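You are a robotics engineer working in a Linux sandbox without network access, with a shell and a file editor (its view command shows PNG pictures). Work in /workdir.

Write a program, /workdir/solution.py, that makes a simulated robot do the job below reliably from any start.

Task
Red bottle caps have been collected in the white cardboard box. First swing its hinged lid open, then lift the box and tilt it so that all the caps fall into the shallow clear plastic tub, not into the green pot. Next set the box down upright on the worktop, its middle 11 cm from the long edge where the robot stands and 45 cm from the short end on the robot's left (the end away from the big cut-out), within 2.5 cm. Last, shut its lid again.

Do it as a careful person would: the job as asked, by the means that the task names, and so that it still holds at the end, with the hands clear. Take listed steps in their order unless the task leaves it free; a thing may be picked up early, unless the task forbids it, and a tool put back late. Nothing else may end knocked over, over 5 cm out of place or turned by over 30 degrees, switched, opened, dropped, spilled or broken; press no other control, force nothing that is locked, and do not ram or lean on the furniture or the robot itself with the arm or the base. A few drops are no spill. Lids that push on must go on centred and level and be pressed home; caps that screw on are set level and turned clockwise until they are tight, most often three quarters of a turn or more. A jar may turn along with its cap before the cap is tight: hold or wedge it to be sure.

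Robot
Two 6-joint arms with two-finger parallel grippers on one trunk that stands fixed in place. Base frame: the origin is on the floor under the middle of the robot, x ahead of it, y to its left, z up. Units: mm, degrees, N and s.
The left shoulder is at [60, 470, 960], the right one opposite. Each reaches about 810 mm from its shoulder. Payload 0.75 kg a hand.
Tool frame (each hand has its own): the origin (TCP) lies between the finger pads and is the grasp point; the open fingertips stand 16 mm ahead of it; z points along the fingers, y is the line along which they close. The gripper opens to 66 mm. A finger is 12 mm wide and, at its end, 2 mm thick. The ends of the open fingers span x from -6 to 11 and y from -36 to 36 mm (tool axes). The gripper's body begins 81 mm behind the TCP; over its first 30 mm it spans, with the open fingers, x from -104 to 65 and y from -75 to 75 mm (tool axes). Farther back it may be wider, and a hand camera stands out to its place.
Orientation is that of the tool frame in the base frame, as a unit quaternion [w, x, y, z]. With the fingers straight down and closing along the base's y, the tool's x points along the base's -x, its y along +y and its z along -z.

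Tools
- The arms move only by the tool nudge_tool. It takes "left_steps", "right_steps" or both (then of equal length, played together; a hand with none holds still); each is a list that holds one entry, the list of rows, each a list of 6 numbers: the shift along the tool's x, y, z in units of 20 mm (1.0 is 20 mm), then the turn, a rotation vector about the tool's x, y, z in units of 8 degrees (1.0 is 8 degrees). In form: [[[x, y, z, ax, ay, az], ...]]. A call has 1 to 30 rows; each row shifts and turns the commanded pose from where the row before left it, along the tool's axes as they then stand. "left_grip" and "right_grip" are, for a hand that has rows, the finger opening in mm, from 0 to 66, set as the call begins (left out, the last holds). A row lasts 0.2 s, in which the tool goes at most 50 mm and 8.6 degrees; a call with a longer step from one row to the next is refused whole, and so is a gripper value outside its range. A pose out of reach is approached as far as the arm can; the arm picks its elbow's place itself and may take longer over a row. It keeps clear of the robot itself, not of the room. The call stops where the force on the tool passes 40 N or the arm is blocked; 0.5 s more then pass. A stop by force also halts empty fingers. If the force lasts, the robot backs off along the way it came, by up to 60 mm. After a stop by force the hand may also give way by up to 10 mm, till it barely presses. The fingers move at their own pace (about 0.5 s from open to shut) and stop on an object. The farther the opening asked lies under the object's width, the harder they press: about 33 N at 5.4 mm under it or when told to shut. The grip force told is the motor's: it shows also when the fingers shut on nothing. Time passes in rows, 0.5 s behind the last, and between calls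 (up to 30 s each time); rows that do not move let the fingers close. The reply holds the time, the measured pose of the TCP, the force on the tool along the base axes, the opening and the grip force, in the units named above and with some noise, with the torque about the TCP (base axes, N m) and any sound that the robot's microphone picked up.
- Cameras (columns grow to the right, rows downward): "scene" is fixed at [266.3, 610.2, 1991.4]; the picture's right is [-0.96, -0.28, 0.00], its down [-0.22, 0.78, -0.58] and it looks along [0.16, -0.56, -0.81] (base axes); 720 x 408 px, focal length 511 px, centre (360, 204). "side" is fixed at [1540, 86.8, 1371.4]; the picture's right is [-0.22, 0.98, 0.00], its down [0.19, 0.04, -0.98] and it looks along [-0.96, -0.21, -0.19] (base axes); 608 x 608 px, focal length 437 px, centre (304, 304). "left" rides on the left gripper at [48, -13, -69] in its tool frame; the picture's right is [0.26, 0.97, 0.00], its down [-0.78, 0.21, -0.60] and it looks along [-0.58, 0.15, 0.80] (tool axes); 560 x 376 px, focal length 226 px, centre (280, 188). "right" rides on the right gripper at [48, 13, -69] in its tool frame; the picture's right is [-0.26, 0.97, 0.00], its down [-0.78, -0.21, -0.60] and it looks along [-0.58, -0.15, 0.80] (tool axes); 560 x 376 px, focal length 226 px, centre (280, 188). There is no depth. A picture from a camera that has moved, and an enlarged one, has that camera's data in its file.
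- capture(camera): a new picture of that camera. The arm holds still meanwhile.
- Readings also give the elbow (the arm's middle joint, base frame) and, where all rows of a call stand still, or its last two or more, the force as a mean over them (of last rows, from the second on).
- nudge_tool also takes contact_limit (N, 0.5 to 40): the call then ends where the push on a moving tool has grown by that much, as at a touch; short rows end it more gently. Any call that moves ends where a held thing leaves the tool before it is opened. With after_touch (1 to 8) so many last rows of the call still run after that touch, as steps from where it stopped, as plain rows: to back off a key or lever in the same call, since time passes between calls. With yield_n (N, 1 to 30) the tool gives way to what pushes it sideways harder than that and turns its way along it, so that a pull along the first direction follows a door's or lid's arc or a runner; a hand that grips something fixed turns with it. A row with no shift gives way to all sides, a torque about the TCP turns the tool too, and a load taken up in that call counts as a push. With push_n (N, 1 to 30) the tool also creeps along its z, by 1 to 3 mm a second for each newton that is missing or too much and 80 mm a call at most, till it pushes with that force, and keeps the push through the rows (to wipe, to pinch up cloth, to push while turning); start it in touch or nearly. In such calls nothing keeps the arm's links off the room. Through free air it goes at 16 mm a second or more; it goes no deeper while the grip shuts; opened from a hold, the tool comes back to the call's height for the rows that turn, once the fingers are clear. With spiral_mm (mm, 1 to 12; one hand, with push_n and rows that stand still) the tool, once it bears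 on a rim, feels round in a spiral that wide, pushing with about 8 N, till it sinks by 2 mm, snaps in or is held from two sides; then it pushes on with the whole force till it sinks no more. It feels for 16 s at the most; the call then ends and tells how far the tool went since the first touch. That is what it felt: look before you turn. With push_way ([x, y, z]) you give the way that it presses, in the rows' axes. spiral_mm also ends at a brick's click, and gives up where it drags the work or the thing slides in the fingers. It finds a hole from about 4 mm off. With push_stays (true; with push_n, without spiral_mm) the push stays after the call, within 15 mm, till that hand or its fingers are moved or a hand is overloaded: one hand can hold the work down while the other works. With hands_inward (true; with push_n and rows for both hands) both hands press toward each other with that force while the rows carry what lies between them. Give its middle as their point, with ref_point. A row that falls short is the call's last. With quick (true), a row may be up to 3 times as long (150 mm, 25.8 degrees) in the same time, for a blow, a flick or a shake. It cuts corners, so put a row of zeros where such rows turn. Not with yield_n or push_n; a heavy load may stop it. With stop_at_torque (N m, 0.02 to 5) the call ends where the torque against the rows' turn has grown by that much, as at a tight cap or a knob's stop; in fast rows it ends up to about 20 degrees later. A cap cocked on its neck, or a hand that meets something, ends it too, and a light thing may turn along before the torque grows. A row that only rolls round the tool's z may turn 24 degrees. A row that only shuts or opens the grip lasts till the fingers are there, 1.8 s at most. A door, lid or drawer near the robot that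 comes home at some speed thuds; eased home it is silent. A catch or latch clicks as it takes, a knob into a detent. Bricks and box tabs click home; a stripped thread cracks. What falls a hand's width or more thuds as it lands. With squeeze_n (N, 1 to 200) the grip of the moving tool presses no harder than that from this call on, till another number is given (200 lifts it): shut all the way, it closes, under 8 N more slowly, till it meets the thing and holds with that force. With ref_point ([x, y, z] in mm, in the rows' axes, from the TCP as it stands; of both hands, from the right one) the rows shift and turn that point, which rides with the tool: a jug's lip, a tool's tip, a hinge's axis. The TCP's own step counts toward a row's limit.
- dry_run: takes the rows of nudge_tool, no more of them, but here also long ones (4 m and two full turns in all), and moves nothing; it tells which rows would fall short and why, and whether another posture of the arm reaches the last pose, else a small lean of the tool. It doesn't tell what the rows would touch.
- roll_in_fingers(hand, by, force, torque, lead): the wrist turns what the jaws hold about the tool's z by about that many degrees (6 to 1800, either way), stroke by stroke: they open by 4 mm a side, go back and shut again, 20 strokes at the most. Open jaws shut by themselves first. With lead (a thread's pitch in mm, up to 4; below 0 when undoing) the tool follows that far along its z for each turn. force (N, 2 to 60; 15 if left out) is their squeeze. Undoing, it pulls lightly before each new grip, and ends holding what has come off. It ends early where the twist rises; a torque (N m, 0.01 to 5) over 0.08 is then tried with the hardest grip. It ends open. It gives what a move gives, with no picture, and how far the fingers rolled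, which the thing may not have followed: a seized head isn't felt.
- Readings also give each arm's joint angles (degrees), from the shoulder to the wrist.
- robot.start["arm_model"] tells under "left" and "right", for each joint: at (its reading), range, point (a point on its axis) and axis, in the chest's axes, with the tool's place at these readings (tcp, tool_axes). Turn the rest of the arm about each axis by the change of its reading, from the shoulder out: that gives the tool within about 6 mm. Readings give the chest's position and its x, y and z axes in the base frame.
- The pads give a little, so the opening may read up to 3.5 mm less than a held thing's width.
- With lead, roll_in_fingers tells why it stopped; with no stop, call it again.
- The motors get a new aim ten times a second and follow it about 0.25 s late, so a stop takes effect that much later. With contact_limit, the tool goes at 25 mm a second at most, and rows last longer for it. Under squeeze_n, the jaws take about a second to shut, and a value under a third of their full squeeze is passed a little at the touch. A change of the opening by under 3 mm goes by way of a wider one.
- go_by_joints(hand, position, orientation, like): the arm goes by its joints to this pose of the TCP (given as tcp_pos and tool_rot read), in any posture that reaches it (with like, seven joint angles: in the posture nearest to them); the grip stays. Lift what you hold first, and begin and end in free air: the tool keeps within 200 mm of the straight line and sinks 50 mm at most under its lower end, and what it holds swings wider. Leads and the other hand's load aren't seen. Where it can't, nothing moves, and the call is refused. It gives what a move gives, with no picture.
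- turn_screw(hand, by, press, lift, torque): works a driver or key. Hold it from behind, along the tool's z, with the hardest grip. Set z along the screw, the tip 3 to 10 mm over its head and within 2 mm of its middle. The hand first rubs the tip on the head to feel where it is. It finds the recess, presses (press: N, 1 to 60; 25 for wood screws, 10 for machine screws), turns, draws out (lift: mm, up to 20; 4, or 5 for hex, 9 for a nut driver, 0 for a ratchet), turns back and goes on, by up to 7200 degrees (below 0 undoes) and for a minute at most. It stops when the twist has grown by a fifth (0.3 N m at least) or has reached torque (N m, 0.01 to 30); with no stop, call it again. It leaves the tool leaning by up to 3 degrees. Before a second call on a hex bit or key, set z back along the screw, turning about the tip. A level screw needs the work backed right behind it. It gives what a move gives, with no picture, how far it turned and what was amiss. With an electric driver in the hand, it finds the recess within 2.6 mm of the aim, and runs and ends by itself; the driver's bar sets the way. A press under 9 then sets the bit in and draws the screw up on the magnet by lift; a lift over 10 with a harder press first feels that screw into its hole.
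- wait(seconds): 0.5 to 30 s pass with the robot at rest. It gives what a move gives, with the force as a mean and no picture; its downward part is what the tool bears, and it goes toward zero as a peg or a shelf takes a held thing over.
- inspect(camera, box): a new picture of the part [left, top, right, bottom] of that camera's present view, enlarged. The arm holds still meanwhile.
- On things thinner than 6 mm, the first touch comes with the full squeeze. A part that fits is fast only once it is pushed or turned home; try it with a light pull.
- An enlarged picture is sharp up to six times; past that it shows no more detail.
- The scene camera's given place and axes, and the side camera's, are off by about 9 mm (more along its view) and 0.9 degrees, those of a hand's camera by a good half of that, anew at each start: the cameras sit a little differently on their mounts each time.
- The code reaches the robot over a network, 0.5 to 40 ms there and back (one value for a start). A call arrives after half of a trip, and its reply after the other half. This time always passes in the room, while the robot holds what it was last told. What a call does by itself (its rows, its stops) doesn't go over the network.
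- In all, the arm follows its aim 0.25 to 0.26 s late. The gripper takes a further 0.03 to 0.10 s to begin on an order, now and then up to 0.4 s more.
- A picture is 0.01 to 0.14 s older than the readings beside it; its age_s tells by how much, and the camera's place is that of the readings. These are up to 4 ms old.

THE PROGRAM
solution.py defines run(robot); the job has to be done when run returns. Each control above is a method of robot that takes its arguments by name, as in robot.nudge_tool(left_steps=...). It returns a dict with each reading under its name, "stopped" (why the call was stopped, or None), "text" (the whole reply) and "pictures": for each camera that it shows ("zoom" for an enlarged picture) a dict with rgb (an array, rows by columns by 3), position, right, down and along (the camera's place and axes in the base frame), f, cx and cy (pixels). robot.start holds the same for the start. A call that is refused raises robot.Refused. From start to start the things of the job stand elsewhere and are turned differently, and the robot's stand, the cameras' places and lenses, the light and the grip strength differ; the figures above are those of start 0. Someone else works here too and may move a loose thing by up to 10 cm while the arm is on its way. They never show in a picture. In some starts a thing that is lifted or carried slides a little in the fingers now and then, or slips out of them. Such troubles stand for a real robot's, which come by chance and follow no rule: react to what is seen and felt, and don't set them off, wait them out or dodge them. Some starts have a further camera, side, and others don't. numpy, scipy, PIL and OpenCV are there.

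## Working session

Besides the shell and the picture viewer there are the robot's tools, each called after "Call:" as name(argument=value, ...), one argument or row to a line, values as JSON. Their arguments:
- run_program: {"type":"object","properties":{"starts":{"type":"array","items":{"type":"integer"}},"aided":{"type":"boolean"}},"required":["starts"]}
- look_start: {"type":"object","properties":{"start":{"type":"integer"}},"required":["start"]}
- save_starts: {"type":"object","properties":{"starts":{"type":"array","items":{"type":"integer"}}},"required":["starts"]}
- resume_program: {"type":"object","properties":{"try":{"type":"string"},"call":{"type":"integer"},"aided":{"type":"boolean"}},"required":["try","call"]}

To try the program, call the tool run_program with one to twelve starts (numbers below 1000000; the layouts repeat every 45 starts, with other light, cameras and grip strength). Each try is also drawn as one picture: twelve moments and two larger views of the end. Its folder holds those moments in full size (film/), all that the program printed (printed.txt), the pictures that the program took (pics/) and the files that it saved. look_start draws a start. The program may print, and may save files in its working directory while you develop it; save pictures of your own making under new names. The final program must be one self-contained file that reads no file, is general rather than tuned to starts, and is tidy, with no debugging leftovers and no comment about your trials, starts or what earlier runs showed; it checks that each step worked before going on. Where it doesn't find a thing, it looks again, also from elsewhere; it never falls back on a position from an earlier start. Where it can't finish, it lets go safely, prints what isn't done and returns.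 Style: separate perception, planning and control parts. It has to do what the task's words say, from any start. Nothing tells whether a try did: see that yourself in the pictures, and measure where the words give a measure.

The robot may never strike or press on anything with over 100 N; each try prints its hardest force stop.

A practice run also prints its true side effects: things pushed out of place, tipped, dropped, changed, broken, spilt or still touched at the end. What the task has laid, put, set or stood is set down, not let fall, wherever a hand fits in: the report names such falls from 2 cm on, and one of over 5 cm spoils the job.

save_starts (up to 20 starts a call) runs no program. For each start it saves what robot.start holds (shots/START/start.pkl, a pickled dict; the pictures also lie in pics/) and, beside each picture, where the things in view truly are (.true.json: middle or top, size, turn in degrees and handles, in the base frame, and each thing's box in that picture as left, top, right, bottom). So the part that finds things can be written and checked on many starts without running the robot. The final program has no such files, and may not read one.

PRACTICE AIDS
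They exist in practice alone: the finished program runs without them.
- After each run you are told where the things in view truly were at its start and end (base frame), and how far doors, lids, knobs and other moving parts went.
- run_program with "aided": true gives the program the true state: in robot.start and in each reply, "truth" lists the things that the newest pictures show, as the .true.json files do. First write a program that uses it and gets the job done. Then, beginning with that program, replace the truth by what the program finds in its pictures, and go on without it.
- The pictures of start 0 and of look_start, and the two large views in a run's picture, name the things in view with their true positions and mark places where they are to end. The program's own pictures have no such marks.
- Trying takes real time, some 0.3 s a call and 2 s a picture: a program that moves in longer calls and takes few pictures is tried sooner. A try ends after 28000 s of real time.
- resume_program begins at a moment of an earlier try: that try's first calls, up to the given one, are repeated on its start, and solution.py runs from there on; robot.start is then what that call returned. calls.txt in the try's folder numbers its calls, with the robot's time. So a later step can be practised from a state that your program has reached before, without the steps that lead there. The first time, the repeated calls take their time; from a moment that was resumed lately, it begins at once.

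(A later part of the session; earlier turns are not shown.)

```bash
cd /workdir && ls && cat src/a_head.py src/c_arm.py
```

```text
e1.py
e2.py
e3.py
g.py
lab.py
pics
res.pkl
runs
sheet.py
shots
solution.py
src
start0
t1.py
t2.py
t3.py
t4.py
t5.py
tab.py
util.py
v
"""Open the box, pour the caps into the tub, set the box down at its place and shut it.

Parts: geometry, perception, planning, control and the job itself. Units: mm and degrees.
"""
import itertools

import cv2
import numpy as np
from scipy.optimize import least_squares
from scipy.spatial.transform import Rotation

TABLE_Z = 920.0
BOX_HALF, BOX_HEIGHT, WALL = 75.0, 98.0, 3.0
LID_LENGTH, LID_HALF_THICK, HINGE_Z, LID_OPEN = 156.0, 1.5, 100.0, 150.0
TUB_RIM, TUB_FOOT, TUB_HEIGHT = (80.0, 60.0, 25.0), (68.0, 48.0, 18.0), 50.0
FROM_LONG_EDGE, FROM_SHORT_END = 110.0, 450.0
HANDS = ("right", "left")
UP = np.array([0.0, 0.0, 1.0])


class Trouble(Exception):
    """A step could not be done."""


# ---------------------------------------------------------------- geometry

def unit(v):
    v = np.asarray(v, float)
    return v / np.linalg.norm(v, axis=-1, keepdims=True)


def turn(axis, degrees):
    """Rotation matrices about the axis 0, 1 or 2; degrees may be an array."""
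    a = np.radians(degrees)
    i, j = (axis + 1) % 3, (axis + 2) % 3
    R = np.zeros(np.shape(a) + (3, 3))
    R[..., axis, axis] = 1
    R[..., i, i] = R[..., j, j] = np.cos(a)
    R[..., j, i] = np.sin(a)
    R[..., i, j] = -np.sin(a)
    return R


def rotation(vector):
    return Rotation.from_rotvec(vector, degrees=True).as_matrix()


def rotation_vector(R):
    return Rotation.from_matrix(R).as_rotvec(degrees=True)


def pose(R=None, p=(0, 0, 0)):
    R = np.eye(3) if R is None else R
    T = np.zeros(np.broadcast_shapes(R.shape[:-2], np.shape(p)[:-1]) + (4, 4))
    T[..., :3, :3], T[..., :3, 3], T[..., 3, 3] = R, p, 1
    return T


def inverse(T):
    Rt = np.swapaxes(T[..., :3, :3], -1, -2)
    return pose(Rt, -(Rt @ T[..., :3, 3:])[..., 0])


def apply(T, points):
    """Points (n, 3) or one point through one pose, or points (n, 3) through a stack of poses."""
    moved = np.asarray(points, float) @ np.swapaxes(T[..., :3, :3], -1, -2)
    return moved + (T[:3, 3] if T.ndim == 2 else T[..., None, :3, 3])


def shifted(T, by):
    return pose(T[..., :3, :3], T[..., :3, 3] + by)


def on_table(x, y, yaw):
    x, y, yaw = np.broadcast_arrays(x, y, yaw)
    return pose(turn(2, yaw), np.stack([x, y, np.full(x.shape, TABLE_Z)], -1))


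def heading(T):
    return np.degrees(np.arctan2(T[1, 0], T[0, 0]))


def axes_from(z, y):
    """Axes with the given z and with y as near to the given one as can be."""
    z = unit(z)
    x = unit(np.cross(y, z))
    return np.stack([x, np.cross(z, x), z], -1)


def between(A, B, mm, degrees):
    """Poses from just after A up to B, in steps no longer than given."""
    spin = rotation_vector(A[:3, :3].T @ B[:3, :3])
    shift = B[:3, 3] - A[:3, 3]
    n = max(1, int(np.ceil(max(np.linalg.norm(shift) / mm, np.linalg.norm(spin) / degrees))))
    part = np.arange(1, n + 1)[:, None] / n
    return pose(A[:3, :3] @ rotation(part * spin), A[:3, 3] + part * shift)


def lid_pose(angle):
    """The lid's frame in the box's. The box's x runs from the hinge to the lip, its z up from its foot."""
    return pose(turn(1, -np.asarray(angle, float)), (-BOX_HALF, 0, HINGE_Z))


class Block:
    """A cuboid between two corners of its own frame."""

    def __init__(self, frame, low, high):
        self.frame, self.low, self.high = frame, np.array(low, float), np.array(high, float)

    def distance(self, points):
        """Signed distance of points; below zero inside."""
        local = (points - self.frame[:3, 3]) @ self.frame[:3, :3]
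        out = np.maximum(self.low - local, local - self.high)
        return np.linalg.norm(np.maximum(out, 0), axis=-1) + np.minimum(out.max(-1), 0)

    def hides(self, eye, points, shrink=0.4):
        """Which points lie behind this block, seen from the eye."""
        back = inverse(self.frame)
        start = apply(back, eye)
        ray = apply(back, points) - start + 1e-9
        a, b = (self.low + shrink - start) / ray, (self.high - shrink - start) / ray
        enter, leave = np.minimum(a, b).max(-1), np.maximum(a, b).min(-1)
        return (enter < leave) & (enter < 1) & (leave > 0)


def body_block(box):
    return Block(box, (-BOX_HALF, -BOX_HALF, 0), (BOX_HALF, BOX_HALF, BOX_HEIGHT))


def lid_block(box, angle):
    return Block(box @ lid_pose(angle), (0, -BOX_HALF, -LID_HALF_THICK), (LID_LENGTH, BOX_HALF, LID_HALF_THICK))


# ---------------------------------------------------------------- planning: the arm and the room it needs

class ArmModel:
    """Six joints with a ball wrist. Angles are mirrored so that both arms count alike."""

    def __init__(self, hand, start):
        model, chest = start["arm_model"][hand], np.array(start["chest position"])
        moving = [0, 1, 3, 4, 5, 6]
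        points = np.array(model["point"]) + chest
        self.hand, self.shoulder = hand, points[1]
        self.upper, self.fore = np.linalg.norm(points[3] - points[1]), np.linalg.norm(points[5] - points[3])
        self.tool = np.linalg.norm(np.array(model["tcp"]) + chest - points[5])
        self.outward = np.sign(self.shoulder[1])
        mirror = np.sign(model["axis"][0][2])
        self.signs = np.array([mirror, 1, 1, mirror, 1, mirror])
        self.limits = np.array(model["range"])[moving]
        reach = points[3] - points[1]
        self.kink = np.degrees(np.arctan2(reach[0], reach[2])) - model["at"][1]

    def links(self, q):
        """Elbow, wrist and tool pose for joint angles (..., 6)."""
        q = np.moveaxis(np.asarray(q, float), -1, 0)
        waist = turn(2, q[0])
        elbow = self.shoulder + self.upper * (waist @ turn(1, q[1] + self.kink))[..., 2]
        forearm = waist @ turn(1, q[1] + q[2])
        wrist = elbow + self.fore * forearm[..., 2]
        R = forearm @ turn(2, q[3]) @ turn(1, q[4]) @ turn(2, q[5])
        return elbow, wrist, pose(R, wrist + self.tool * R[..., 2])

    def tcp(self, q):
        return self.links(q)[2]

    def joints(self, T):
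        """Joint angles for tool poses, elbow up and wrist bent forward; NaN out of reach."""
        d = T[..., :3, 3] - self.tool * T[..., :3, 2] - self.shoulder
        cosine = ((d ** 2).sum(-1) - self.upper ** 2 - self.fore ** 2) / (2 * self.upper * self.fore)
        bend = np.arccos(np.where(np.abs(cosine) <= 1, cosine, np.nan))
        lean = np.arctan2(np.hypot(d[..., 0], d[..., 1]), d[..., 2])
        lean = lean - np.arctan2(self.fore * np.sin(bend), self.upper + self.fore * np.cos(bend))
        waist, lean, bend = np.degrees([np.arctan2(d[..., 1], d[..., 0]), lean, bend])
        M = np.swapaxes(turn(2, waist) @ turn(1, lean + bend), -1, -2) @ T[..., :3, :3]
        wrist = np.degrees([np.arctan2(M[..., 1, 2], M[..., 0, 2]), np.arccos(np.clip(M[..., 2, 2], -1, 1)),
                            np.arctan2(M[..., 2, 1], -M[..., 2, 0])])
        return np.stack([waist, lean - self.kink, bend + self.kink, *wrist], -1)

    def ease(self, q):
        """Degrees to spare before a joint's end, a stretched elbow or a straight wrist."""
        low, high = self.limits[:, 0] + [60, 40, 22, 9, 0, 9], self.limits[:, 1] - [60, 2, 25, 9, 5, 9]
        low[4] = 12
        return np.nan_to_num(np.minimum(q - low, high - q).min(-1), nan=-99.0)

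    def path_ease(self, q):
        """The least ease along paths (..., steps, 6); a jump between steps rules a path out."""
        jump = np.nan_to_num(np.abs(np.diff(q, axis=-2)), nan=999.0).max((-1, -2), initial=0.0)
        return np.where(jump < 50, self.ease(q).min(-1), -99.0)

    def balls(self, q, gap):
        """Centres (..., n, 3) and radii of balls that cover the hand and the arm; the fingers' come first."""
        elbow, wrist, T = self.links(q)
        hand = hand_balls(gap, self.outward)
        part = np.linspace(0.17, 1, 6)[:, None]
        fore = wrist[..., None, :] + part * (elbow - wrist)[..., None, :]
        upper = elbow[..., None, :] + part * (self.shoulder - elbow)[..., None, :]
        return np.concatenate([apply(T, hand[:, :3]), fore, upper], -2), np.concatenate([hand[:, 3], np.full(12, 38.0)])


FINGER_BALLS, TIP = 18, 15.0


def hand_balls(gap, outward):
    """(x, y, z, radius) in the tool's frame, from the fingertips back to the wrist."""
    finger = [(2, 1, 10, 5), (2, 4, -2, 8), (-4, 8, -18, 9), (8, 8, -18, 9), (-9, 13, -38, 11), (13, 13, -38, 11),
              (-15, 17, -60, 12), (19, 17, -60, 12), (2, 17, -76, 18)]
    balls = [(x, side * (y + gap / 2), z, r) for x, y, z, r in finger for side in (-1, 1)]
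    balls += [(3, y, -99, 23) for y in (-60, -30, 0, 30, 60)]
    balls += [(-15, 0, -125, 30), (-48, 0, -125, 20), (-75, 0, -122, 28), (-98, 0, -122, 28)]
    balls += [(50, -13 * outward, -78, 18), (0, 0, -160, 38), (0, 0, -200, 40)]
    return np.array(balls, float)


def finger_corners(gap, side):
    """Corners of one finger's hull in the tool's frame."""
    sections = ((TIP, -3.5, 8.5, 0, 2), (-40, -19, 23, 4, 23), (-58, -25, 29, 6, 27))
    return np.array([(x, side * (gap / 2 + y), z) for z, x0, x1, y0, y1 in sections for x in (x0, x1) for y in (y0, y1)])


def tub_block(tub):
    return Block(tub, (-TUB_RIM[0], -TUB_RIM[1], 0), (TUB_RIM[0], TUB_RIM[1], TUB_HEIGHT))


def wall_blocks(box):
    """The four walls: front, left, back, right."""
    return [Block(box @ pose(turn(2, a)), (BOX_HALF - WALL, -BOX_HALF, 0), (BOX_HALF, BOX_HALF, BOX_HEIGHT))
            for a in (0, 90, 180, 270)]


def clearance(centres, radii, blocks, floor=True):
    """The least distance between balls (..., n, 3) and the blocks or the worktop."""
    least = centres[..., 2] - TABLE_Z if floor else np.full(centres.shape[:-1], 999.0)
    for block in blocks:
        least = np.minimum(least, block.distance(centres))
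    return np.nan_to_num((least - radii).min(-1), nan=-99.0)
```

```bash
cd /workdir && cat src/d_plan.py && cat src/b_see.py
```

```text
# ---------------------------------------------------------------- planning: grip, pour and set down

GRIP_DEPTH, GRIP_GAP, CARRY_HEIGHT = 26.0, 44.0, 75.0
TILTS = np.array([0.0, 15, 30, 45, 60, 75, 90, 100, 110, 120, 130, 140])


def grip_choices(outward, lid):
    """Tool poses in the box's frame that pinch the front wall or a side wall and keep the hand off the rest."""
    walls, choices = wall_blocks(np.eye(4)), []
    for wall, along, lean, flip in itertools.product((0, 1, 3), (-36, -18, 0, 18, 36), range(-56, 57, 14), (1, -1)):
        z = np.array([0, np.sin(np.radians(lean)), -np.cos(np.radians(lean))])
        grip = pose(turn(2, 90 * wall)) @ pose(axes_from(z, (flip, 0, 0)), (BOX_HALF - WALL / 2, along, BOX_HEIGHT - GRIP_DEPTH))
        balls = hand_balls(GRIP_GAP, outward)
        centres = apply(grip, balls[:, :3])
        room = clearance(centres, balls[:, 3], walls + [lid_block(np.eye(4), a) for a in (lid, 125)], floor=False)
        if room > 6:
            choices.append((grip, wall, room))
    return choices


def approach(grip_pose):
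    """Tool poses from above the box down to the grip."""
    way = unit(UP - grip_pose[:3, 2])
    return shifted(grip_pose, np.array([95.0, 65, 35, 0])[:, None] * way)


def pour_lip(side):
    """The point of the box's rim over which the caps leave."""
    return np.array([BOX_HALF - 22, side * BOX_HALF, BOX_HEIGHT])


def pour_poses(tub, side, bearing, tilts=TILTS):
    """Box poses that tip it toward a bearing: first into a front corner, then out along that side wall."""
    toward = side * np.interp(tilts, (0, 80, 125), (52, 52, 72))
    R = turn(2, bearing) @ turn(1, tilts) @ turn(2, -toward)
    corners = np.array(list(itertools.product((-BOX_HALF, BOX_HALF), (-BOX_HALF, BOX_HALF), (0, BOX_HEIGHT))))
    lip = R @ pour_lip(side)
    height = lip[:, 2] - (R @ corners.T)[:, 2].min(1) + TUB_HEIGHT + np.interp(tilts, (0, 80, 105), (25, 22, 10))
    back = np.interp(tilts, (0, 75), (50, 16))
    return pose(R, tub[:3, 3] - back[:, None] * turn(2, bearing)[:, 0] + height[:, None] * UP - lip)


def carry(A, B):
    """Upright box poses from A to B."""
    return np.concatenate([A[None], between(A, B, 40, 12)])


def load_points(lid):
    return box_edges(lid, 38.0).points


def held_room(model, grip, boxes, blocks, lid):
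    """Ease of the joints and clearance of arm and box while the box goes through these poses."""
    q = model.joints(boxes @ grip)
    ease = float(model.path_ease(q))
    if ease < 0:
        return ease, -99.0, q
    centres, radii = model.balls(q, WALL)
    room = min(clearance(centres, radii, blocks).min() - 8, clearance(apply(boxes, load_points(lid)), 0.0, blocks).min() + 8)
    arm = (centres[:, -14:] - boxes[:, None, :3, 3]) @ boxes[:, :3, :3]
    own = clearance(arm, radii[-14:], [body_block(np.eye(4)), lid_block(np.eye(4), lid)], floor=False).min()
    return ease, min(room, own), q


def pour_choices(model, grip, wall, tub, blocks, lid):
    """(merit, side, bearing) of the pours that the arm can make with this grip, best first."""
    choices = []
    for side in (1, -1):
        bearings = np.arange(0.0, 360.0, 10.0)
        paths = np.array([pour_poses(tub, side, b) for b in bearings])
        for bearing, boxes, ease in zip(bearings, paths, model.path_ease(model.joints(paths @ grip))):
            if ease > 0:
                _, room, q = held_room(model, grip, boxes, blocks, lid)
                to_corner = np.linalg.norm(grip[:2, 3] - (BOX_HALF, side * BOX_HALF))
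                if room > 6 and to_corner > 70:
                    choices.append((min(ease, 20) + min(room, 18) - 0.01 * np.abs(np.diff(q, axis=0)).sum(), side, bearing))
    return sorted(choices, reverse=True)


# ---------------------------------------------------------------- perception: pictures and edge models

def sample(image, uv):
    """Bilinear values of an image at pixel places of any shape."""
    flat = uv.reshape(-1, 2).astype(np.float32) - 0.5
    count, width = len(flat), 1024
    grid = np.zeros((count // width + 1, width, 2), np.float32)
    grid.reshape(-1, 2)[:count] = flat
    values = cv2.remap(image, grid, None, cv2.INTER_LINEAR, borderMode=cv2.BORDER_REPLICATE)
    return values.reshape((-1,) + image.shape[2:])[:count].reshape(uv.shape[:-1] + image.shape[2:])


class View:
    """A picture with its camera."""

    def __init__(self, picture):
        self.rgb = np.asarray(picture["rgb"])
        axes = np.stack([picture["right"], picture["down"], picture["along"]], -1)
        self.pose = pose(Rotation.from_matrix(axes).as_matrix(), np.asarray(picture["position"], float))
        self.f, self.centre = picture["f"], np.array([picture["cx"], picture["cy"]])
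        self.size = np.array(self.rgb.shape[1::-1])
        self.white = np.log(self.rgb.astype(np.float32).mean(2) + 25)
        self._slopes = {}

    def project(self, points, camera=None):
        camera = self.pose if camera is None else camera
        local = (points - camera[:3, 3]) @ camera[:3, :3]
        return self.centre + self.f * local[..., :2] / np.maximum(local[..., 2:], 1.0)

    def on_plane(self, uv, z):
        ray = np.concatenate([(uv - self.centre) / self.f, np.ones(np.shape(uv)[:-1] + (1,))], -1) @ self.pose[:3, :3].T
        return self.pose[:3, 3] + ray * ((z - self.pose[2, 3]) / ray[..., 2:])

    def shows(self, uv, margin=2):
        return ((uv > margin) & (uv < self.size - margin)).all(-1)

    def pixels_per_mm(self, point):
        return self.f / np.linalg.norm(point - self.pose[:3, 3])

    def slope(self, blur):
        """The brightness gradient, scaled so that a sharp step gives its height."""
        if blur not in self._slopes:
            soft = cv2.GaussianBlur(self.white, (0, 0), blur)
            gradient = np.stack([cv2.Sobel(soft, -1, 1, 0), cv2.Sobel(soft, -1, 0, 1)], -1)
            self._slopes[blur] = gradient * np.float32(2.5 * np.hypot(blur, 0.8) / 8)
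        return self._slopes[blur]


class Edges:
    """Points on a thing's edges, each with the edge's way and the normals of the two faces that meet there."""

    def __init__(self, rows, blocks=()):
        self.rows, self.blocks = np.asarray(rows, float), blocks
        self.points, self.ways, self.face_a, self.face_b = np.swapaxes(self.rows, 0, 1)

    def seen(self, eye):
        """For an eye (or a stack of eyes) in the thing's frame: which points are in sight, and which on the outline."""
        sight = unit(eye[..., None, :] - self.points)
        a, b = (sight * self.face_a).sum(-1) > 0.01, (sight * self.face_b).sum(-1) > 0.01
        visible = a | b
        for block in self.blocks:
            visible &= ~block.hides(eye, self.points)
        return visible, a ^ b

    def in_picture(self, view, frame):
        """Pixel places of the points, and the outward normals of the edges there."""
        uv = view.project(apply(frame, self.points))
        way = view.project(apply(frame, self.points + self.ways)) - uv
        out = view.project(apply(frame, self.points + self.face_a + self.face_b)) - uv
        normal = unit(way[..., ::-1] * [1, -1] + 1e-9)
        return uv, normal * np.where((normal * out).sum(-1, keepdims=True) < 0, -1, 1)


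def block_edges(block, step):
    rows = []
    for along in range(3):
        i, j = (along + 1) % 3, (along + 2) % 3
        length = block.high[along] - block.low[along]
        if length < 20:
            continue
        for side_i, side_j in itertools.product((-1, 1), repeat=2):
            for t in np.linspace(4, length - 4, max(2, round(length / step))):
                row = np.zeros((4, 3))
                row[0] = block.low
                row[0, along] += t
                row[0, i] = block.high[i] if side_i > 0 else block.low[i]
                row[0, j] = block.high[j] if side_j > 0 else block.low[j]
                row[1, along], row[2, i], row[3, j] = 1, side_i, side_j
                rows.append(row)
    rows = np.array(rows) @ block.frame[:3, :3].T
    rows[:, 0] += block.frame[:3, 3]
    return rows


def box_edges(angle, step=6.0):
    """The box with its lid at this angle."""
    body, lid = body_block(np.eye(4)), lid_block(np.eye(4), angle)
    walls, cover = block_edges(body, step), block_edges(lid, step)
    if angle < 5:
        walls = walls[walls[:, 0, 2] < BOX_HEIGHT - 1]
    else:
        walls = walls[(walls[:, 0, 2] < BOX_HEIGHT - 1) | (walls[:, 0, 0] > 1 - BOX_HALF)]
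        cover = cover[apply(inverse(lid.frame), cover[:, 0])[:, 0] > 1]
    return Edges(np.concatenate([walls, cover]), (body, lid))


def plain_box_edges(step):
    """The shut box without its lip, the same from all four sides."""
    return Edges(block_edges(Block(np.eye(4), (-76, -76, 0), (76, 76, HINGE_Z + LID_HALF_THICK)), step))


def tub_edges(step):
    rows = []
    lean = (TUB_RIM[0] - TUB_FOOT[0]) / TUB_HEIGHT
    for (a, b, radius), z, cap in ((TUB_RIM, TUB_HEIGHT, UP), (TUB_FOOT, 0.0, -UP)):
        ring = []
        for quarter, (sx, sy) in enumerate(((1, 1), (-1, 1), (-1, -1), (1, -1))):
            for angle in np.linspace(90 * quarter, 90 * quarter + 90, 10):
                ring.append(np.array([sx * (a - radius), sy * (b - radius), z]) + turn(2, angle)[:, 0] * radius)
        ring = np.array(ring + ring[:1])
        run = np.concatenate([[0], np.cumsum(np.linalg.norm(np.diff(ring, axis=0), axis=1))])
        for s in np.arange(0.5, run[-1] - 0.5, step):
            here, ahead = (np.array([np.interp(t, run, c) for c in ring.T]) for t in (s, s + 0.5))
            way = unit(ahead - here)
            rows.append([here, way, cap, unit(np.cross(way, UP) - lean * UP)])
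    return Edges(rows)


def edge_support(view, edges, frames, blur, full=0.15):
    """How well the picture bears out the edges at each of a stack of frames, from 0 to 1."""
    if edges.blocks:
        visible, outline = map(np.array, zip(*(edges.seen(apply(inverse(T), view.pose[:3, 3])) for T in frames)))
    else:
        visible, outline = edges.seen(apply(inverse(frames), view.pose[None, :3, 3])[:, 0])
    uv, normal = edges.in_picture(view, frames)
    slope = sample(view.slope(blur), uv)
    fall = -(slope * normal).sum(-1)
    lengthwise = np.abs(slope[..., 0] * normal[..., 1] - slope[..., 1] * normal[..., 0])
    strength = np.where(outline & (fall < 0), 0.4, 1.0) * np.tanh(np.maximum(np.abs(fall) - lengthwise, 0) / full)
    weight = visible * np.where(outline, 1.0, 0.5)
    return (strength * weight * view.shows(uv)).sum(-1) / weight.sum(-1)


def match_edges(view, edges, frame, reach, mask=None):
    """For each edge point in sight: where the picture has its edge, within reach pixels across it."""
    visible, outline = edges.seen(apply(inverse(frame), view.pose[:3, 3]))
    uv, normal = edges.in_picture(view, frame)
    keep = visible & view.shows(uv, 4)
    if mask is not None:
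        keep &= sample(mask, uv) < 0.5
    uv, normal, outline = uv[keep], normal[keep], outline[keep]
    across = np.arange(-reach - 1, reach + 1.01, 0.5)
    way = normal[:, ::-1] * [1, -1]
    places = uv[:, None, None] + across[:, None, None] * normal[:, None, None] + np.arange(-3, 4, 1.5)[:, None] * way[:, None, None]
    slope = sample(view.slope(1.0), places).mean(2)
    fall = -(slope * normal[:, None]).sum(-1)
    height = np.maximum(np.abs(fall) - np.abs((slope * way[:, None]).sum(-1)), 0)
    height *= np.where(outline[:, None] & (fall < 0), 0.4, 1.0)
    if mask is not None:
        height *= sample(mask, places[:, :, 2]) < 0.5
    peak = np.zeros_like(height, bool)
    peak[:, 1:-1] = (height[:, 1:-1] > height[:, :-2]) & (height[:, 1:-1] >= height[:, 2:])
    merit = peak * np.sqrt(np.minimum(height, 0.5)) * np.exp(-0.7 * (across / reach) ** 2)
    best, row = np.clip(merit.argmax(1), 1, len(across) - 2), np.arange(len(uv))
    before, top, after = height[row, best - 1], height[row, best], height[row, best + 1]
    offset = across[best] + np.clip(0.25 * (after - before) / np.maximum(2 * top - before - after, 1e-6), -0.5, 0.5)
    weight = np.tanh(top / 0.1) * (merit.max(1) > 0) * np.where(outline, 1.0, 0.5)
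    return edges.points[keep], uv + offset[:, None] * normal, normal, weight


def fit_edges(views, edges, place, start, spread, reaches, masks=None):
    """Fit the numbers of place(numbers) -> frame, each known to about its spread, to the pictures.

    reaches are the widths searched in turn, in mm. Gives the numbers and the share of the edges that were met.
    """
    numbers, start = np.array(start, float), np.array(start, float)
    masks = masks or [None] * len(views)
    for reach in reaches:
        frame = place(numbers)
        scales = [view.pixels_per_mm(apply(frame, (0, 0, 50))) for view in views]
        matches = [match_edges(view, edges, frame, max(2.0, reach * k), mask) for view, k, mask in zip(views, scales, masks)]

        def misses(x):
            T = place(x)
            return np.concatenate([((view.project(apply(T, m[0])) - m[1]) * m[2]).sum(-1) / max(0.7, 0.25 * reach * k)
                                   for view, k, m in zip(views, scales, matches)])

        weight = np.concatenate([m[3] for m in matches])
        if weight.sum() < 8:
            return numbers, 0.0
        for _ in range(5):
            miss = misses(numbers)
            jacobian = np.stack([(misses(numbers + d) - miss) / 0.01 for d in 0.01 * np.eye(len(numbers))], -1)
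            trust = 0.15 * weight / (1 + miss ** 2)
            prior = 1 / np.square(spread)
            numbers = numbers - np.linalg.solve(jacobian.T @ (trust[:, None] * jacobian) + np.diag(prior),
                                                jacobian.T @ (trust * miss) + prior * (numbers - start))
    return numbers, float((weight / (1 + misses(numbers) ** 2)).mean())


# ---------------------------------------------------------------- perception: finding the things

def pale_spots(view, z, step, size):
    """Places of the work area at this height where the picture is pale and colourless, with how pale it is."""
    x, y = np.meshgrid(np.arange(230.0, 800.0, step), np.arange(-520.0, 520.0, step))
    spots = np.stack([x.ravel(), y.ravel(), np.full(x.size, z)], -1)
    around = np.array([(i, j, 0) for i in (-size, 0, size) for j in (-size, 0, size)])
    uv = view.project(spots[:, None] + around)
    colour = sample(cv2.GaussianBlur(view.rgb.astype(np.float32), (0, 0), 1.5), uv)
    inside = view.shows(uv).all(1)
    pale = np.sort(colour.min(-1), 1)[:, 2]
    keep = inside & (pale > 0.6 * np.percentile(pale[inside], 99))
    return spots[keep], pale[keep] / np.percentile(pale[inside], 99)


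def search(view, edges, spots, bonus, yaws, count):
    """The best few distinct (x, y, yaw) of a thing that stands on the worktop."""
    scores = np.stack([edge_support(view, edges, on_table(spots[:, 0], spots[:, 1], yaw), 1.5) for yaw in yaws], 1)
    best, found = scores.max(1) + bonus, []
    while len(found) < count and best.max() > 0:
        i = best.argmax()
        found.append((spots[i, 0], spots[i, 1], yaws[scores[i].argmax()]))
        best[np.linalg.norm(spots - spots[i], axis=1) < 20] = 0
    return found


def smoothness(view, frame, half, z):
    """1 for a blank face of this half width at this height of the frame, toward 0 for a patterned one."""
    grid = np.linspace(-half, half, 12)
    uv = view.project(apply(frame, [(a, b, z) for a in grid for b in grid]))
    return float(np.exp(-np.linalg.norm(sample(view.slope(1.5), uv), axis=-1).mean() / 0.06))


def find_shut_box(view):
    """(x, y, yaw but for quarter turns) of the shut box and how sure that is."""
    spots, pale = pale_spots(view, TABLE_Z + HINGE_Z, 8.0, 45.0)
    fine, found = plain_box_edges(8.0), []
    for start in search(view, plain_box_edges(30.0), spots, 0.3 * pale, np.arange(-45.0, 45.0, 6.0), 6):
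        numbers, met = fit_edges([view], fine, lambda n: on_table(*n), start, (15, 15, 8), (8, 5))
        frame = on_table(*numbers)
        found.append((edge_support(view, fine, frame[None], 1.5)[0] + 0.5 * smoothness(view, frame, 60, HINGE_Z), numbers))
    sure, numbers = max(found, key=lambda f: f[0], default=(0.0, None))
    return numbers, sure


def find_tub(view, box, near=None):
    """(x, y, yaw) of the tub and how sure that is."""
    spots, pale = pale_spots(view, TABLE_Z + 25, 7.0, 25.0)
    keep = body_block(box).distance(spots) > 45
    if near is not None:
        keep &= np.linalg.norm(spots[:, :2] - near, axis=1) < 140
    fine, found = tub_edges(6.0), []
    for start in search(view, tub_edges(22.0), spots[keep], 0.2 * pale[keep], np.arange(0.0, 180.0, 9.0), 6):
        numbers, met = fit_edges([view], fine, lambda n: on_table(*n), start, (15, 15, 10), (8, 5))
        found.append((edge_support(view, fine, on_table(*numbers)[None], 1.0)[0], numbers))
    sure, numbers = max(found, key=lambda f: f[0], default=(0.0, None))
    return numbers, sure
```

```bash
cd /workdir && cat lab.py e3.py t3.py t4.py util.py
```

```text
import numpy as np, pickle
from scipy.spatial.transform import Rotation as Rot
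SIDE={'left':1,'right':-1}
L1,L2,L3,OFF=305.9,300.0,200.0,np.radians(11.31)
def Rz(a): return Rot.from_rotvec([0,0,np.radians(a)]).as_matrix()
def Ry(a): return Rot.from_rotvec([0,np.radians(a),0]).as_matrix()
def Rx(a): return Rot.from_rotvec([np.radians(a),0,0]).as_matrix()
def mk(R=np.eye(3),p=(0,0,0)):
    T=np.eye(4);T[:3,:3]=R;T[:3,3]=p;return T
def fk(h,q):
    s=-SIDE[h];q1,q2,q4,q5,q6,q7=q
    S=np.array([60,-470*s,960.]);A=Rz(s*q1)
    E=S+A@Ry(q2+11.31)@[0,0,L1];F=A@Ry(q2+q4);W=E+F@[0,0,L2]
    R=F@Rz(s*q5)@Ry(q6)@Rz(s*q7)
    return mk(R,W+R@[0,0,L3])
def ik(h,T):
    s=-SIDE[h];S=np.array([60,-470*s,960.])
    d=T[:3,3]-L3*T[:3,2]-S;r=np.hypot(d[0],d[1]);D=np.linalg.norm(d)
    c=(D*D-L1*L1-L2*L2)/(2*L1*L2)
    if abs(c)>1: return None
    b=np.arccos(c);up=np.arctan2(r,d[2])-np.arctan2(L2*np.sin(b),L1+L2*np.cos(b))
    a=np.degrees(np.arctan2(d[1],d[0]));M=(Rz(a)@Ry(np.degrees(up+b))).T@T[:3,:3]
    return np.array([s*a,np.degrees(up-OFF),np.degrees(b+OFF),s*np.degrees(np.arctan2(M[1,2],M[0,2])),np.degrees(np.arccos(M[2,2])),s*np.degrees(np.arctan2(M[2,1],-M[2,0]))])
def pose(r,h):
    w,x,y,z=r[h+'_tool_rot']
    return mk(Rot.from_quat([x,y,z,w]).as_matrix(),r[h+'_tcp_pos'])
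def frame(p,z,y):
    z=np.array(z,float);z/=np.linalg.norm(z);y=np.array(y,float);y-=z*(y@z);y/=np.linalg.norm(y)
    return mk(np.c_[np.cross(y,z),y,z],p)
def line(A,B,mm,deg):
    rv=Rot.from_matrix(A[:3,:3].T@B[:3,:3]).as_rotvec()
    n=max(1,int(np.ceil(max(np.linalg.norm(B[:3,3]-A[:3,3])/mm,np.degrees(np.linalg.norm(rv))/deg))))
    return [mk(A[:3,:3]@Rot.from_rotvec(rv*i/n).as_matrix(),A[:3,3]+(B[:3,3]-A[:3,3])*i/n) for i in range(1,n+1)]
class Arm:
    def __init__(s,robot,h):
        s.robot,s.h=robot,h;s.r=robot.start;s.C=pose(s.r,h)
    def go(s,way,mm=30,deg=7,grip=None,tag='',**kw):
        if isinstance(way,np.ndarray): way=[way]
        P=[];prev=s.C
        for T in way: P+=line(prev,T,mm,deg);prev=T
        for i in range(0,len(P),30):
            rows=[]
            for T in P[i:i+30]:
                D=np.linalg.inv(s.C)@T;s.C=T
                rows.append([float(v) for v in np.r_[D[:3,3]/20,np.degrees(Rot.from_matrix(D[:3,:3]).as_rotvec())/8]])
            a={s.h+'_steps':[rows],**kw}
            if grip is not None: a[s.h+'_grip']=grip
            s.r=s.robot.nudge_tool(**a)
            if s.r['stopped']: break
        s.show(tag)
        if s.r['stopped']: s.C=pose(s.r,s.h)
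        return s.r
    def q(s): return np.delete(s.r[s.h+'_joint angles'],2)
    def joint(s,T,**kw):
        a,b=ik(s.h,s.C),ik(s.h,T);n=int(np.abs(b-a).max()/5)+1
        return s.go([fk(s.h,a+(b-a)*i/n) for i in range(1,n+1)],mm=45,deg=8.5,**kw)
    def show(s,tag):
        r,h=s.r,s.h;M=pose(r,h)
        print(tag,'t',r['time'],'p',M[:3,3].round(),'err',(M[:3,3]-s.C[:3,3]).round(1),np.degrees(Rot.from_matrix(M[:3,:3]@s.C[:3,:3].T).as_rotvec()).round(1),'F',r[h+'_force'],'gap',r[h+'_finger_gap'],r[h+'_finger_force'],'q',s.q().round(),r['stopped'] or '',r.get('sound',''))
def truth(r):
    t=r['truth'];t=t['things'] if isinstance(t,dict) else t
    return {x['name']:x for x in t}
def proj(c,P):
    P=np.asarray(P,float)-c['position'];z=P@c['along']
    return np.stack([c['cx']+c['f']*(P@c['right'])/z,c['cy']+c['f']*(P@c['down'])/z],-1)
def zoom(robot,cam,P,mm):
    c=robot.start['pictures'][cam];u,v=proj(c,P);k=mm*c['f']/((np.array(P)-c['position'])@c['along'])
    H,W=c['rgb'].shape[:2]
    return robot.inspect(camera=cam,box=[int(max(0,u-k)),int(max(0,v-k)),int(min(W,u+k)),int(min(H,v+k))])
def camlook(h,eye,at,up):
    sg=-SIDE[h]
    Rc=np.array([[-0.26*sg,0.97,0],[-0.78,-0.21*sg,-0.60],[-0.58,-0.15*sg,0.80]]).T
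    Rc=Rot.from_matrix(Rc).as_matrix()
    z=np.array(at,float)-eye;z/=np.linalg.norm(z);d=-np.array(up,float);d-=z*(d@z);d/=np.linalg.norm(d)
    return mk(np.c_[np.cross(d,z),d,z],eye)@np.linalg.inv(mk(Rc,[48,13*sg,-69]))
import sys
class Cal(Arm):
    def __init__(s,robot,h,off):
        super().__init__(robot,h);s.off=np.array(off);s.T=fk(h,ik(h,s.C)+s.off);s.d=np.zeros(6)
    def mv(s,way,mm=30,deg=7,**kw):
        if isinstance(way,np.ndarray): way=[way]
        P=[];prev=s.T
        for T in way: P+=line(prev,T,mm,deg);prev=T
        q0=ik(s.h,s.T);out=[]
        for T in P:
            q=ik(s.h,T);dq=q-q0;q0=q
            s.d=np.clip(s.d+dq/0.3,-1,1)
            out.append(fk(s.h,q-s.off+s.d*[.1,.95,.3,.25,.2,.2]-[0,1.35,-.1,0,0,0]))
        s.T=P[-1];r=s.go(out,mm=49,deg=8.5,**kw)
        print('   true err',(fk(s.h,ik(s.h,pose(r,s.h))+s.off)-s.T)[:3,3].round(1));return r
    def jm(s,T,**kw):
        a,b=ik(s.h,s.T),ik(s.h,T);n=int(np.abs(b-a).max()/5)+1
        return s.mv([fk(s.h,a+(b-a)*i/n) for i in range(1,n+1)],mm=45,deg=8.5,**kw)
def st(r):
    t=truth(r);b=t['white hinge box'];print('   ',b['centre'],b['yaw'],b['tilt'],'lid',t['white hinge box lid']['now']);return t
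def run(robot):
    sys.stdout=open('log.txt','w',1)
    A=Cal(robot,'right',[3.2,.3,-.1,-7.2,-1.7,5.5])
    T=truth(robot.start);piv=np.array(T['white hinge box lid']['pivot'])
    def tip(p,al=25):
        F=frame(p,[np.cos(np.radians(al)),0.15,-np.sin(np.radians(al))],[0,1,0]);F[:3,3]-=15*F[:3,2];return F
    y=piv[1]
    A.jm(tip([360,y,1060]),grip=0,tag='pre')
    A.mv(tip([380,y,995]),tag='pre2')
    A.mv(tip([404,y,995]),mm=8,tag='touch')
    st(zoom(robot,'side',[440,y,1000],130))
    for angs in ([0,5,10],[15,20,30],[40,50,60],[70,80,90],[100,110,120],[130,140,148]):
        way=[]
        for a in angs:
            rad=np.interp(a,[0,10,30,90,150],[145,143,135,120,110])
            way.append(tip(piv+[-rad*np.cos(np.radians(a)),0,rad*np.sin(np.radians(a))-6*np.cos(np.radians(a))]))
        A.mv(way,mm=10,tag=str(angs))
        st(zoom(robot,'side',[500,y,1060],200))
    A.mv(tip([450,y,1200]),tag='away')
    A.jm(camlook('right',np.array([400,-200,1250.]),[476,-100,950],[1,1,0]),grip=66)
    r=robot.capture(camera='right');print(r['truth'])
    A.jm(pose(robot.start,'right'))
    r=zoom(robot,'scene',[500,y,1000],170);print(r['truth'])
import pickle,lab,sys
exec(open('src/a_head.py').read()+open('src/b_see.py').read())
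np.set_printoptions(suppress=True,linewidth=200,precision=1)
def fmask(v,M,gap):
    m=np.zeros(v.white.shape,np.uint8)
    for sg in(-1,1):
        y=gap/2+1
        P=[(x,sg*yy,z) for z,x0,x1,y0,y1 in((16,-4,9,0,2),(-40,-20,23,4,23),(-55,-26,29,6,27)) for x in(x0,x1) for yy in(y+y0,y+y1)]
        P=np.array(P,float);P=(P[:,None]+4*np.r_[np.eye(3),-np.eye(3)]).reshape(-1,3)
        uv=np.clip(v.project(apply(M,P)),-5000,5000)
        cv2.fillConvexPoly(m,cv2.convexHull(uv.astype(np.int32)),1)
    return m.astype(np.float32)
E=box_edges(0)
def gravity(h,q):
    q1,q2,q4,q5,q6,q7=q;T=lab.fk(h,q);u=np.sin(np.radians(q2+11.3));f=np.sin(np.radians(q2+q4));a=lab.Rz(-lab.SIDE[h]*q1)
    t=T[:3,2]@a[:,0]
    F=a@lab.Ry(q2+q4);ax5=F[:,2]*-lab.SIDE[h];ax6=(F@lab.Rz(-lab.SIDE[h]*q5))[:,1]
    tq=np.cross(T[:3,2],[0,0,-1])
    return np.array([0,0.6*u+0.4*f+0.12*t,(0.4*f+0.12*t)/.5,tq@ax5,tq@ax6,0])
for s in (1,3,8,12):
    d=pickle.load(open(f'runs/011_start{s}/data.pkl','rb'));B=d['truth']['white hinge box']
    box=on_table(*B['centre'][:2],B['yaw']-90)
    for hand in HANDS:
        V=[]
        for h,C,r,pic in d['views']:
            if h!=hand: continue
            v=View(pic);M=lab.pose(r,h);q=lab.ik(h,M);V.append((v,M,q,fmask(v,M,66),inverse(M)@v.pose,np.sign(lab.ik(h,C)-q),gravity(h,q)))
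        def cam(x,w): return lab.fk(hand,w[2]+x[:6]+x[12:18]*w[6]+x[18:24]*w[5])@w[4]@pose(rotation(x[9:12]),x[6:9])
        out=[]
        x=np.zeros(24)
        for name,sg,sb,reaches in(('off',1e-3,1e-3,(25,18,12,8,5,3,2)),('grav',2,1e-3,(4,3,2)),('back',2,1,(4,3,2))):
            sp=np.r_[[4]*6,[4]*3,[.5]*3,[sg]*6,[sb]*6]
            for reach in reaches:
                ms=[match_edges(w[0],E,w[0].pose@inverse(cam(x,w))@box,reach*1.2,w[3]) for w in V]
                def f(x): return np.concatenate([((w[0].project(apply(box,m[0]),cam(x,w))-m[1])*m[2]).sum(-1)*np.sqrt(m[3]) for w,m in zip(V,ms)]+[x/sp*3])
                x=least_squares(f,x,loss='cauchy',f_scale=max(.7,reach/3),max_nfev=6).x
            e=[np.median(np.abs(((w[0].project(apply(box,m[0]),cam(x,w))-m[1])*m[2]).sum(-1))) for w,m in zip(V,ms)]
            print(s,hand[0],name,'med px %.2f max %.2f'%(np.mean(e),max(e)),x[:6],x[6:12],x[12:18] if sg>.1 else '',x[18:] if sb>.1 else '')
import time,functools
from util import load
exec(''.join(open(f'src/{f}.py').read() for f in('a_head','b_see','c_arm','d_plan')))
load_points=functools.lru_cache(None)(load_points)
np.set_printoptions(suppress=True,linewidth=200,precision=0)
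import sys
for s in range(45):
    d,T=load(s);B,U=T['white hinge box'],T['plastic drip tub'];t0=time.time()
    box=on_table(*B['centre'][:2],B['yaw']-90);tub=on_table(*U['centre'][:2],U['yaw']);out=[]
    for h in HANDS:
        m=ArmModel(h,d);best=None;n=0
        G=grip_choices(m.outward,150)
        for g,wall,room in G:
            e=m.path_ease(m.joints(np.concatenate([approach(box@g),shifted(box@g,UP*75)[None]])))
            if e<0: continue
            n+=1
            for c in pour_choices(m,g,wall,tub,[tub_block(tub)],150)[:6]:
                e2,r2,_=held_room(m,g,carry(shifted(box,UP*75),pour_poses(tub,c[1],c[2])[0]),[tub_block(tub)],150)
                if e2>0 and(best is None or c[0]+min(e,e2,20)>best[0]): best=(round(c[0]+min(e,e2,20)),wall,c[1],int(c[2]),round(np.degrees(np.arccos(-g[2,2]))))
        out.append((h[0],n,best))
    print(s,B['yaw'],out,round(time.time()-t0))
import pickle,json,glob,numpy as np,cv2
def load(s):
    d=pickle.load(open(f'shots/{s}/start.pkl','rb'))
    T={}
    for f in glob.glob(f'shots/{s}/pics/*.true.json'):
        for t in json.load(open(f))['things']: T[t['name']]=t
    return d,T
def proj(c,P):
    P=np.asarray(P,float)-c['position']
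    z=P@c['along']
    return np.stack([c['cx']+c['f']*(P@c['right'])/z,c['cy']+c['f']*(P@c['down'])/z],-1)
def ortho(c,z,x0,x1,y0,y1,res):
    xs=np.arange(x1,x0,-res);ys=np.arange(y1,y0,-res)
    X,Y=np.meshgrid(xs,ys,indexing='ij')
    uv=proj(c,np.stack([X,Y,np.full_like(X,z,dtype=float)],-1)).astype(np.float32)
    return cv2.remap(c['rgb'],uv[...,0]-.5,uv[...,1]-.5,cv2.INTER_CUBIC)
def loadpic(p):
    c=json.load(open(p.replace('.png','.json')))
    c={k:(np.array(v) if isinstance(v,list) else v) for k,v in c.items()}
    c['rgb']=cv2.imread(p)[...,::-1].copy()
    return c
```

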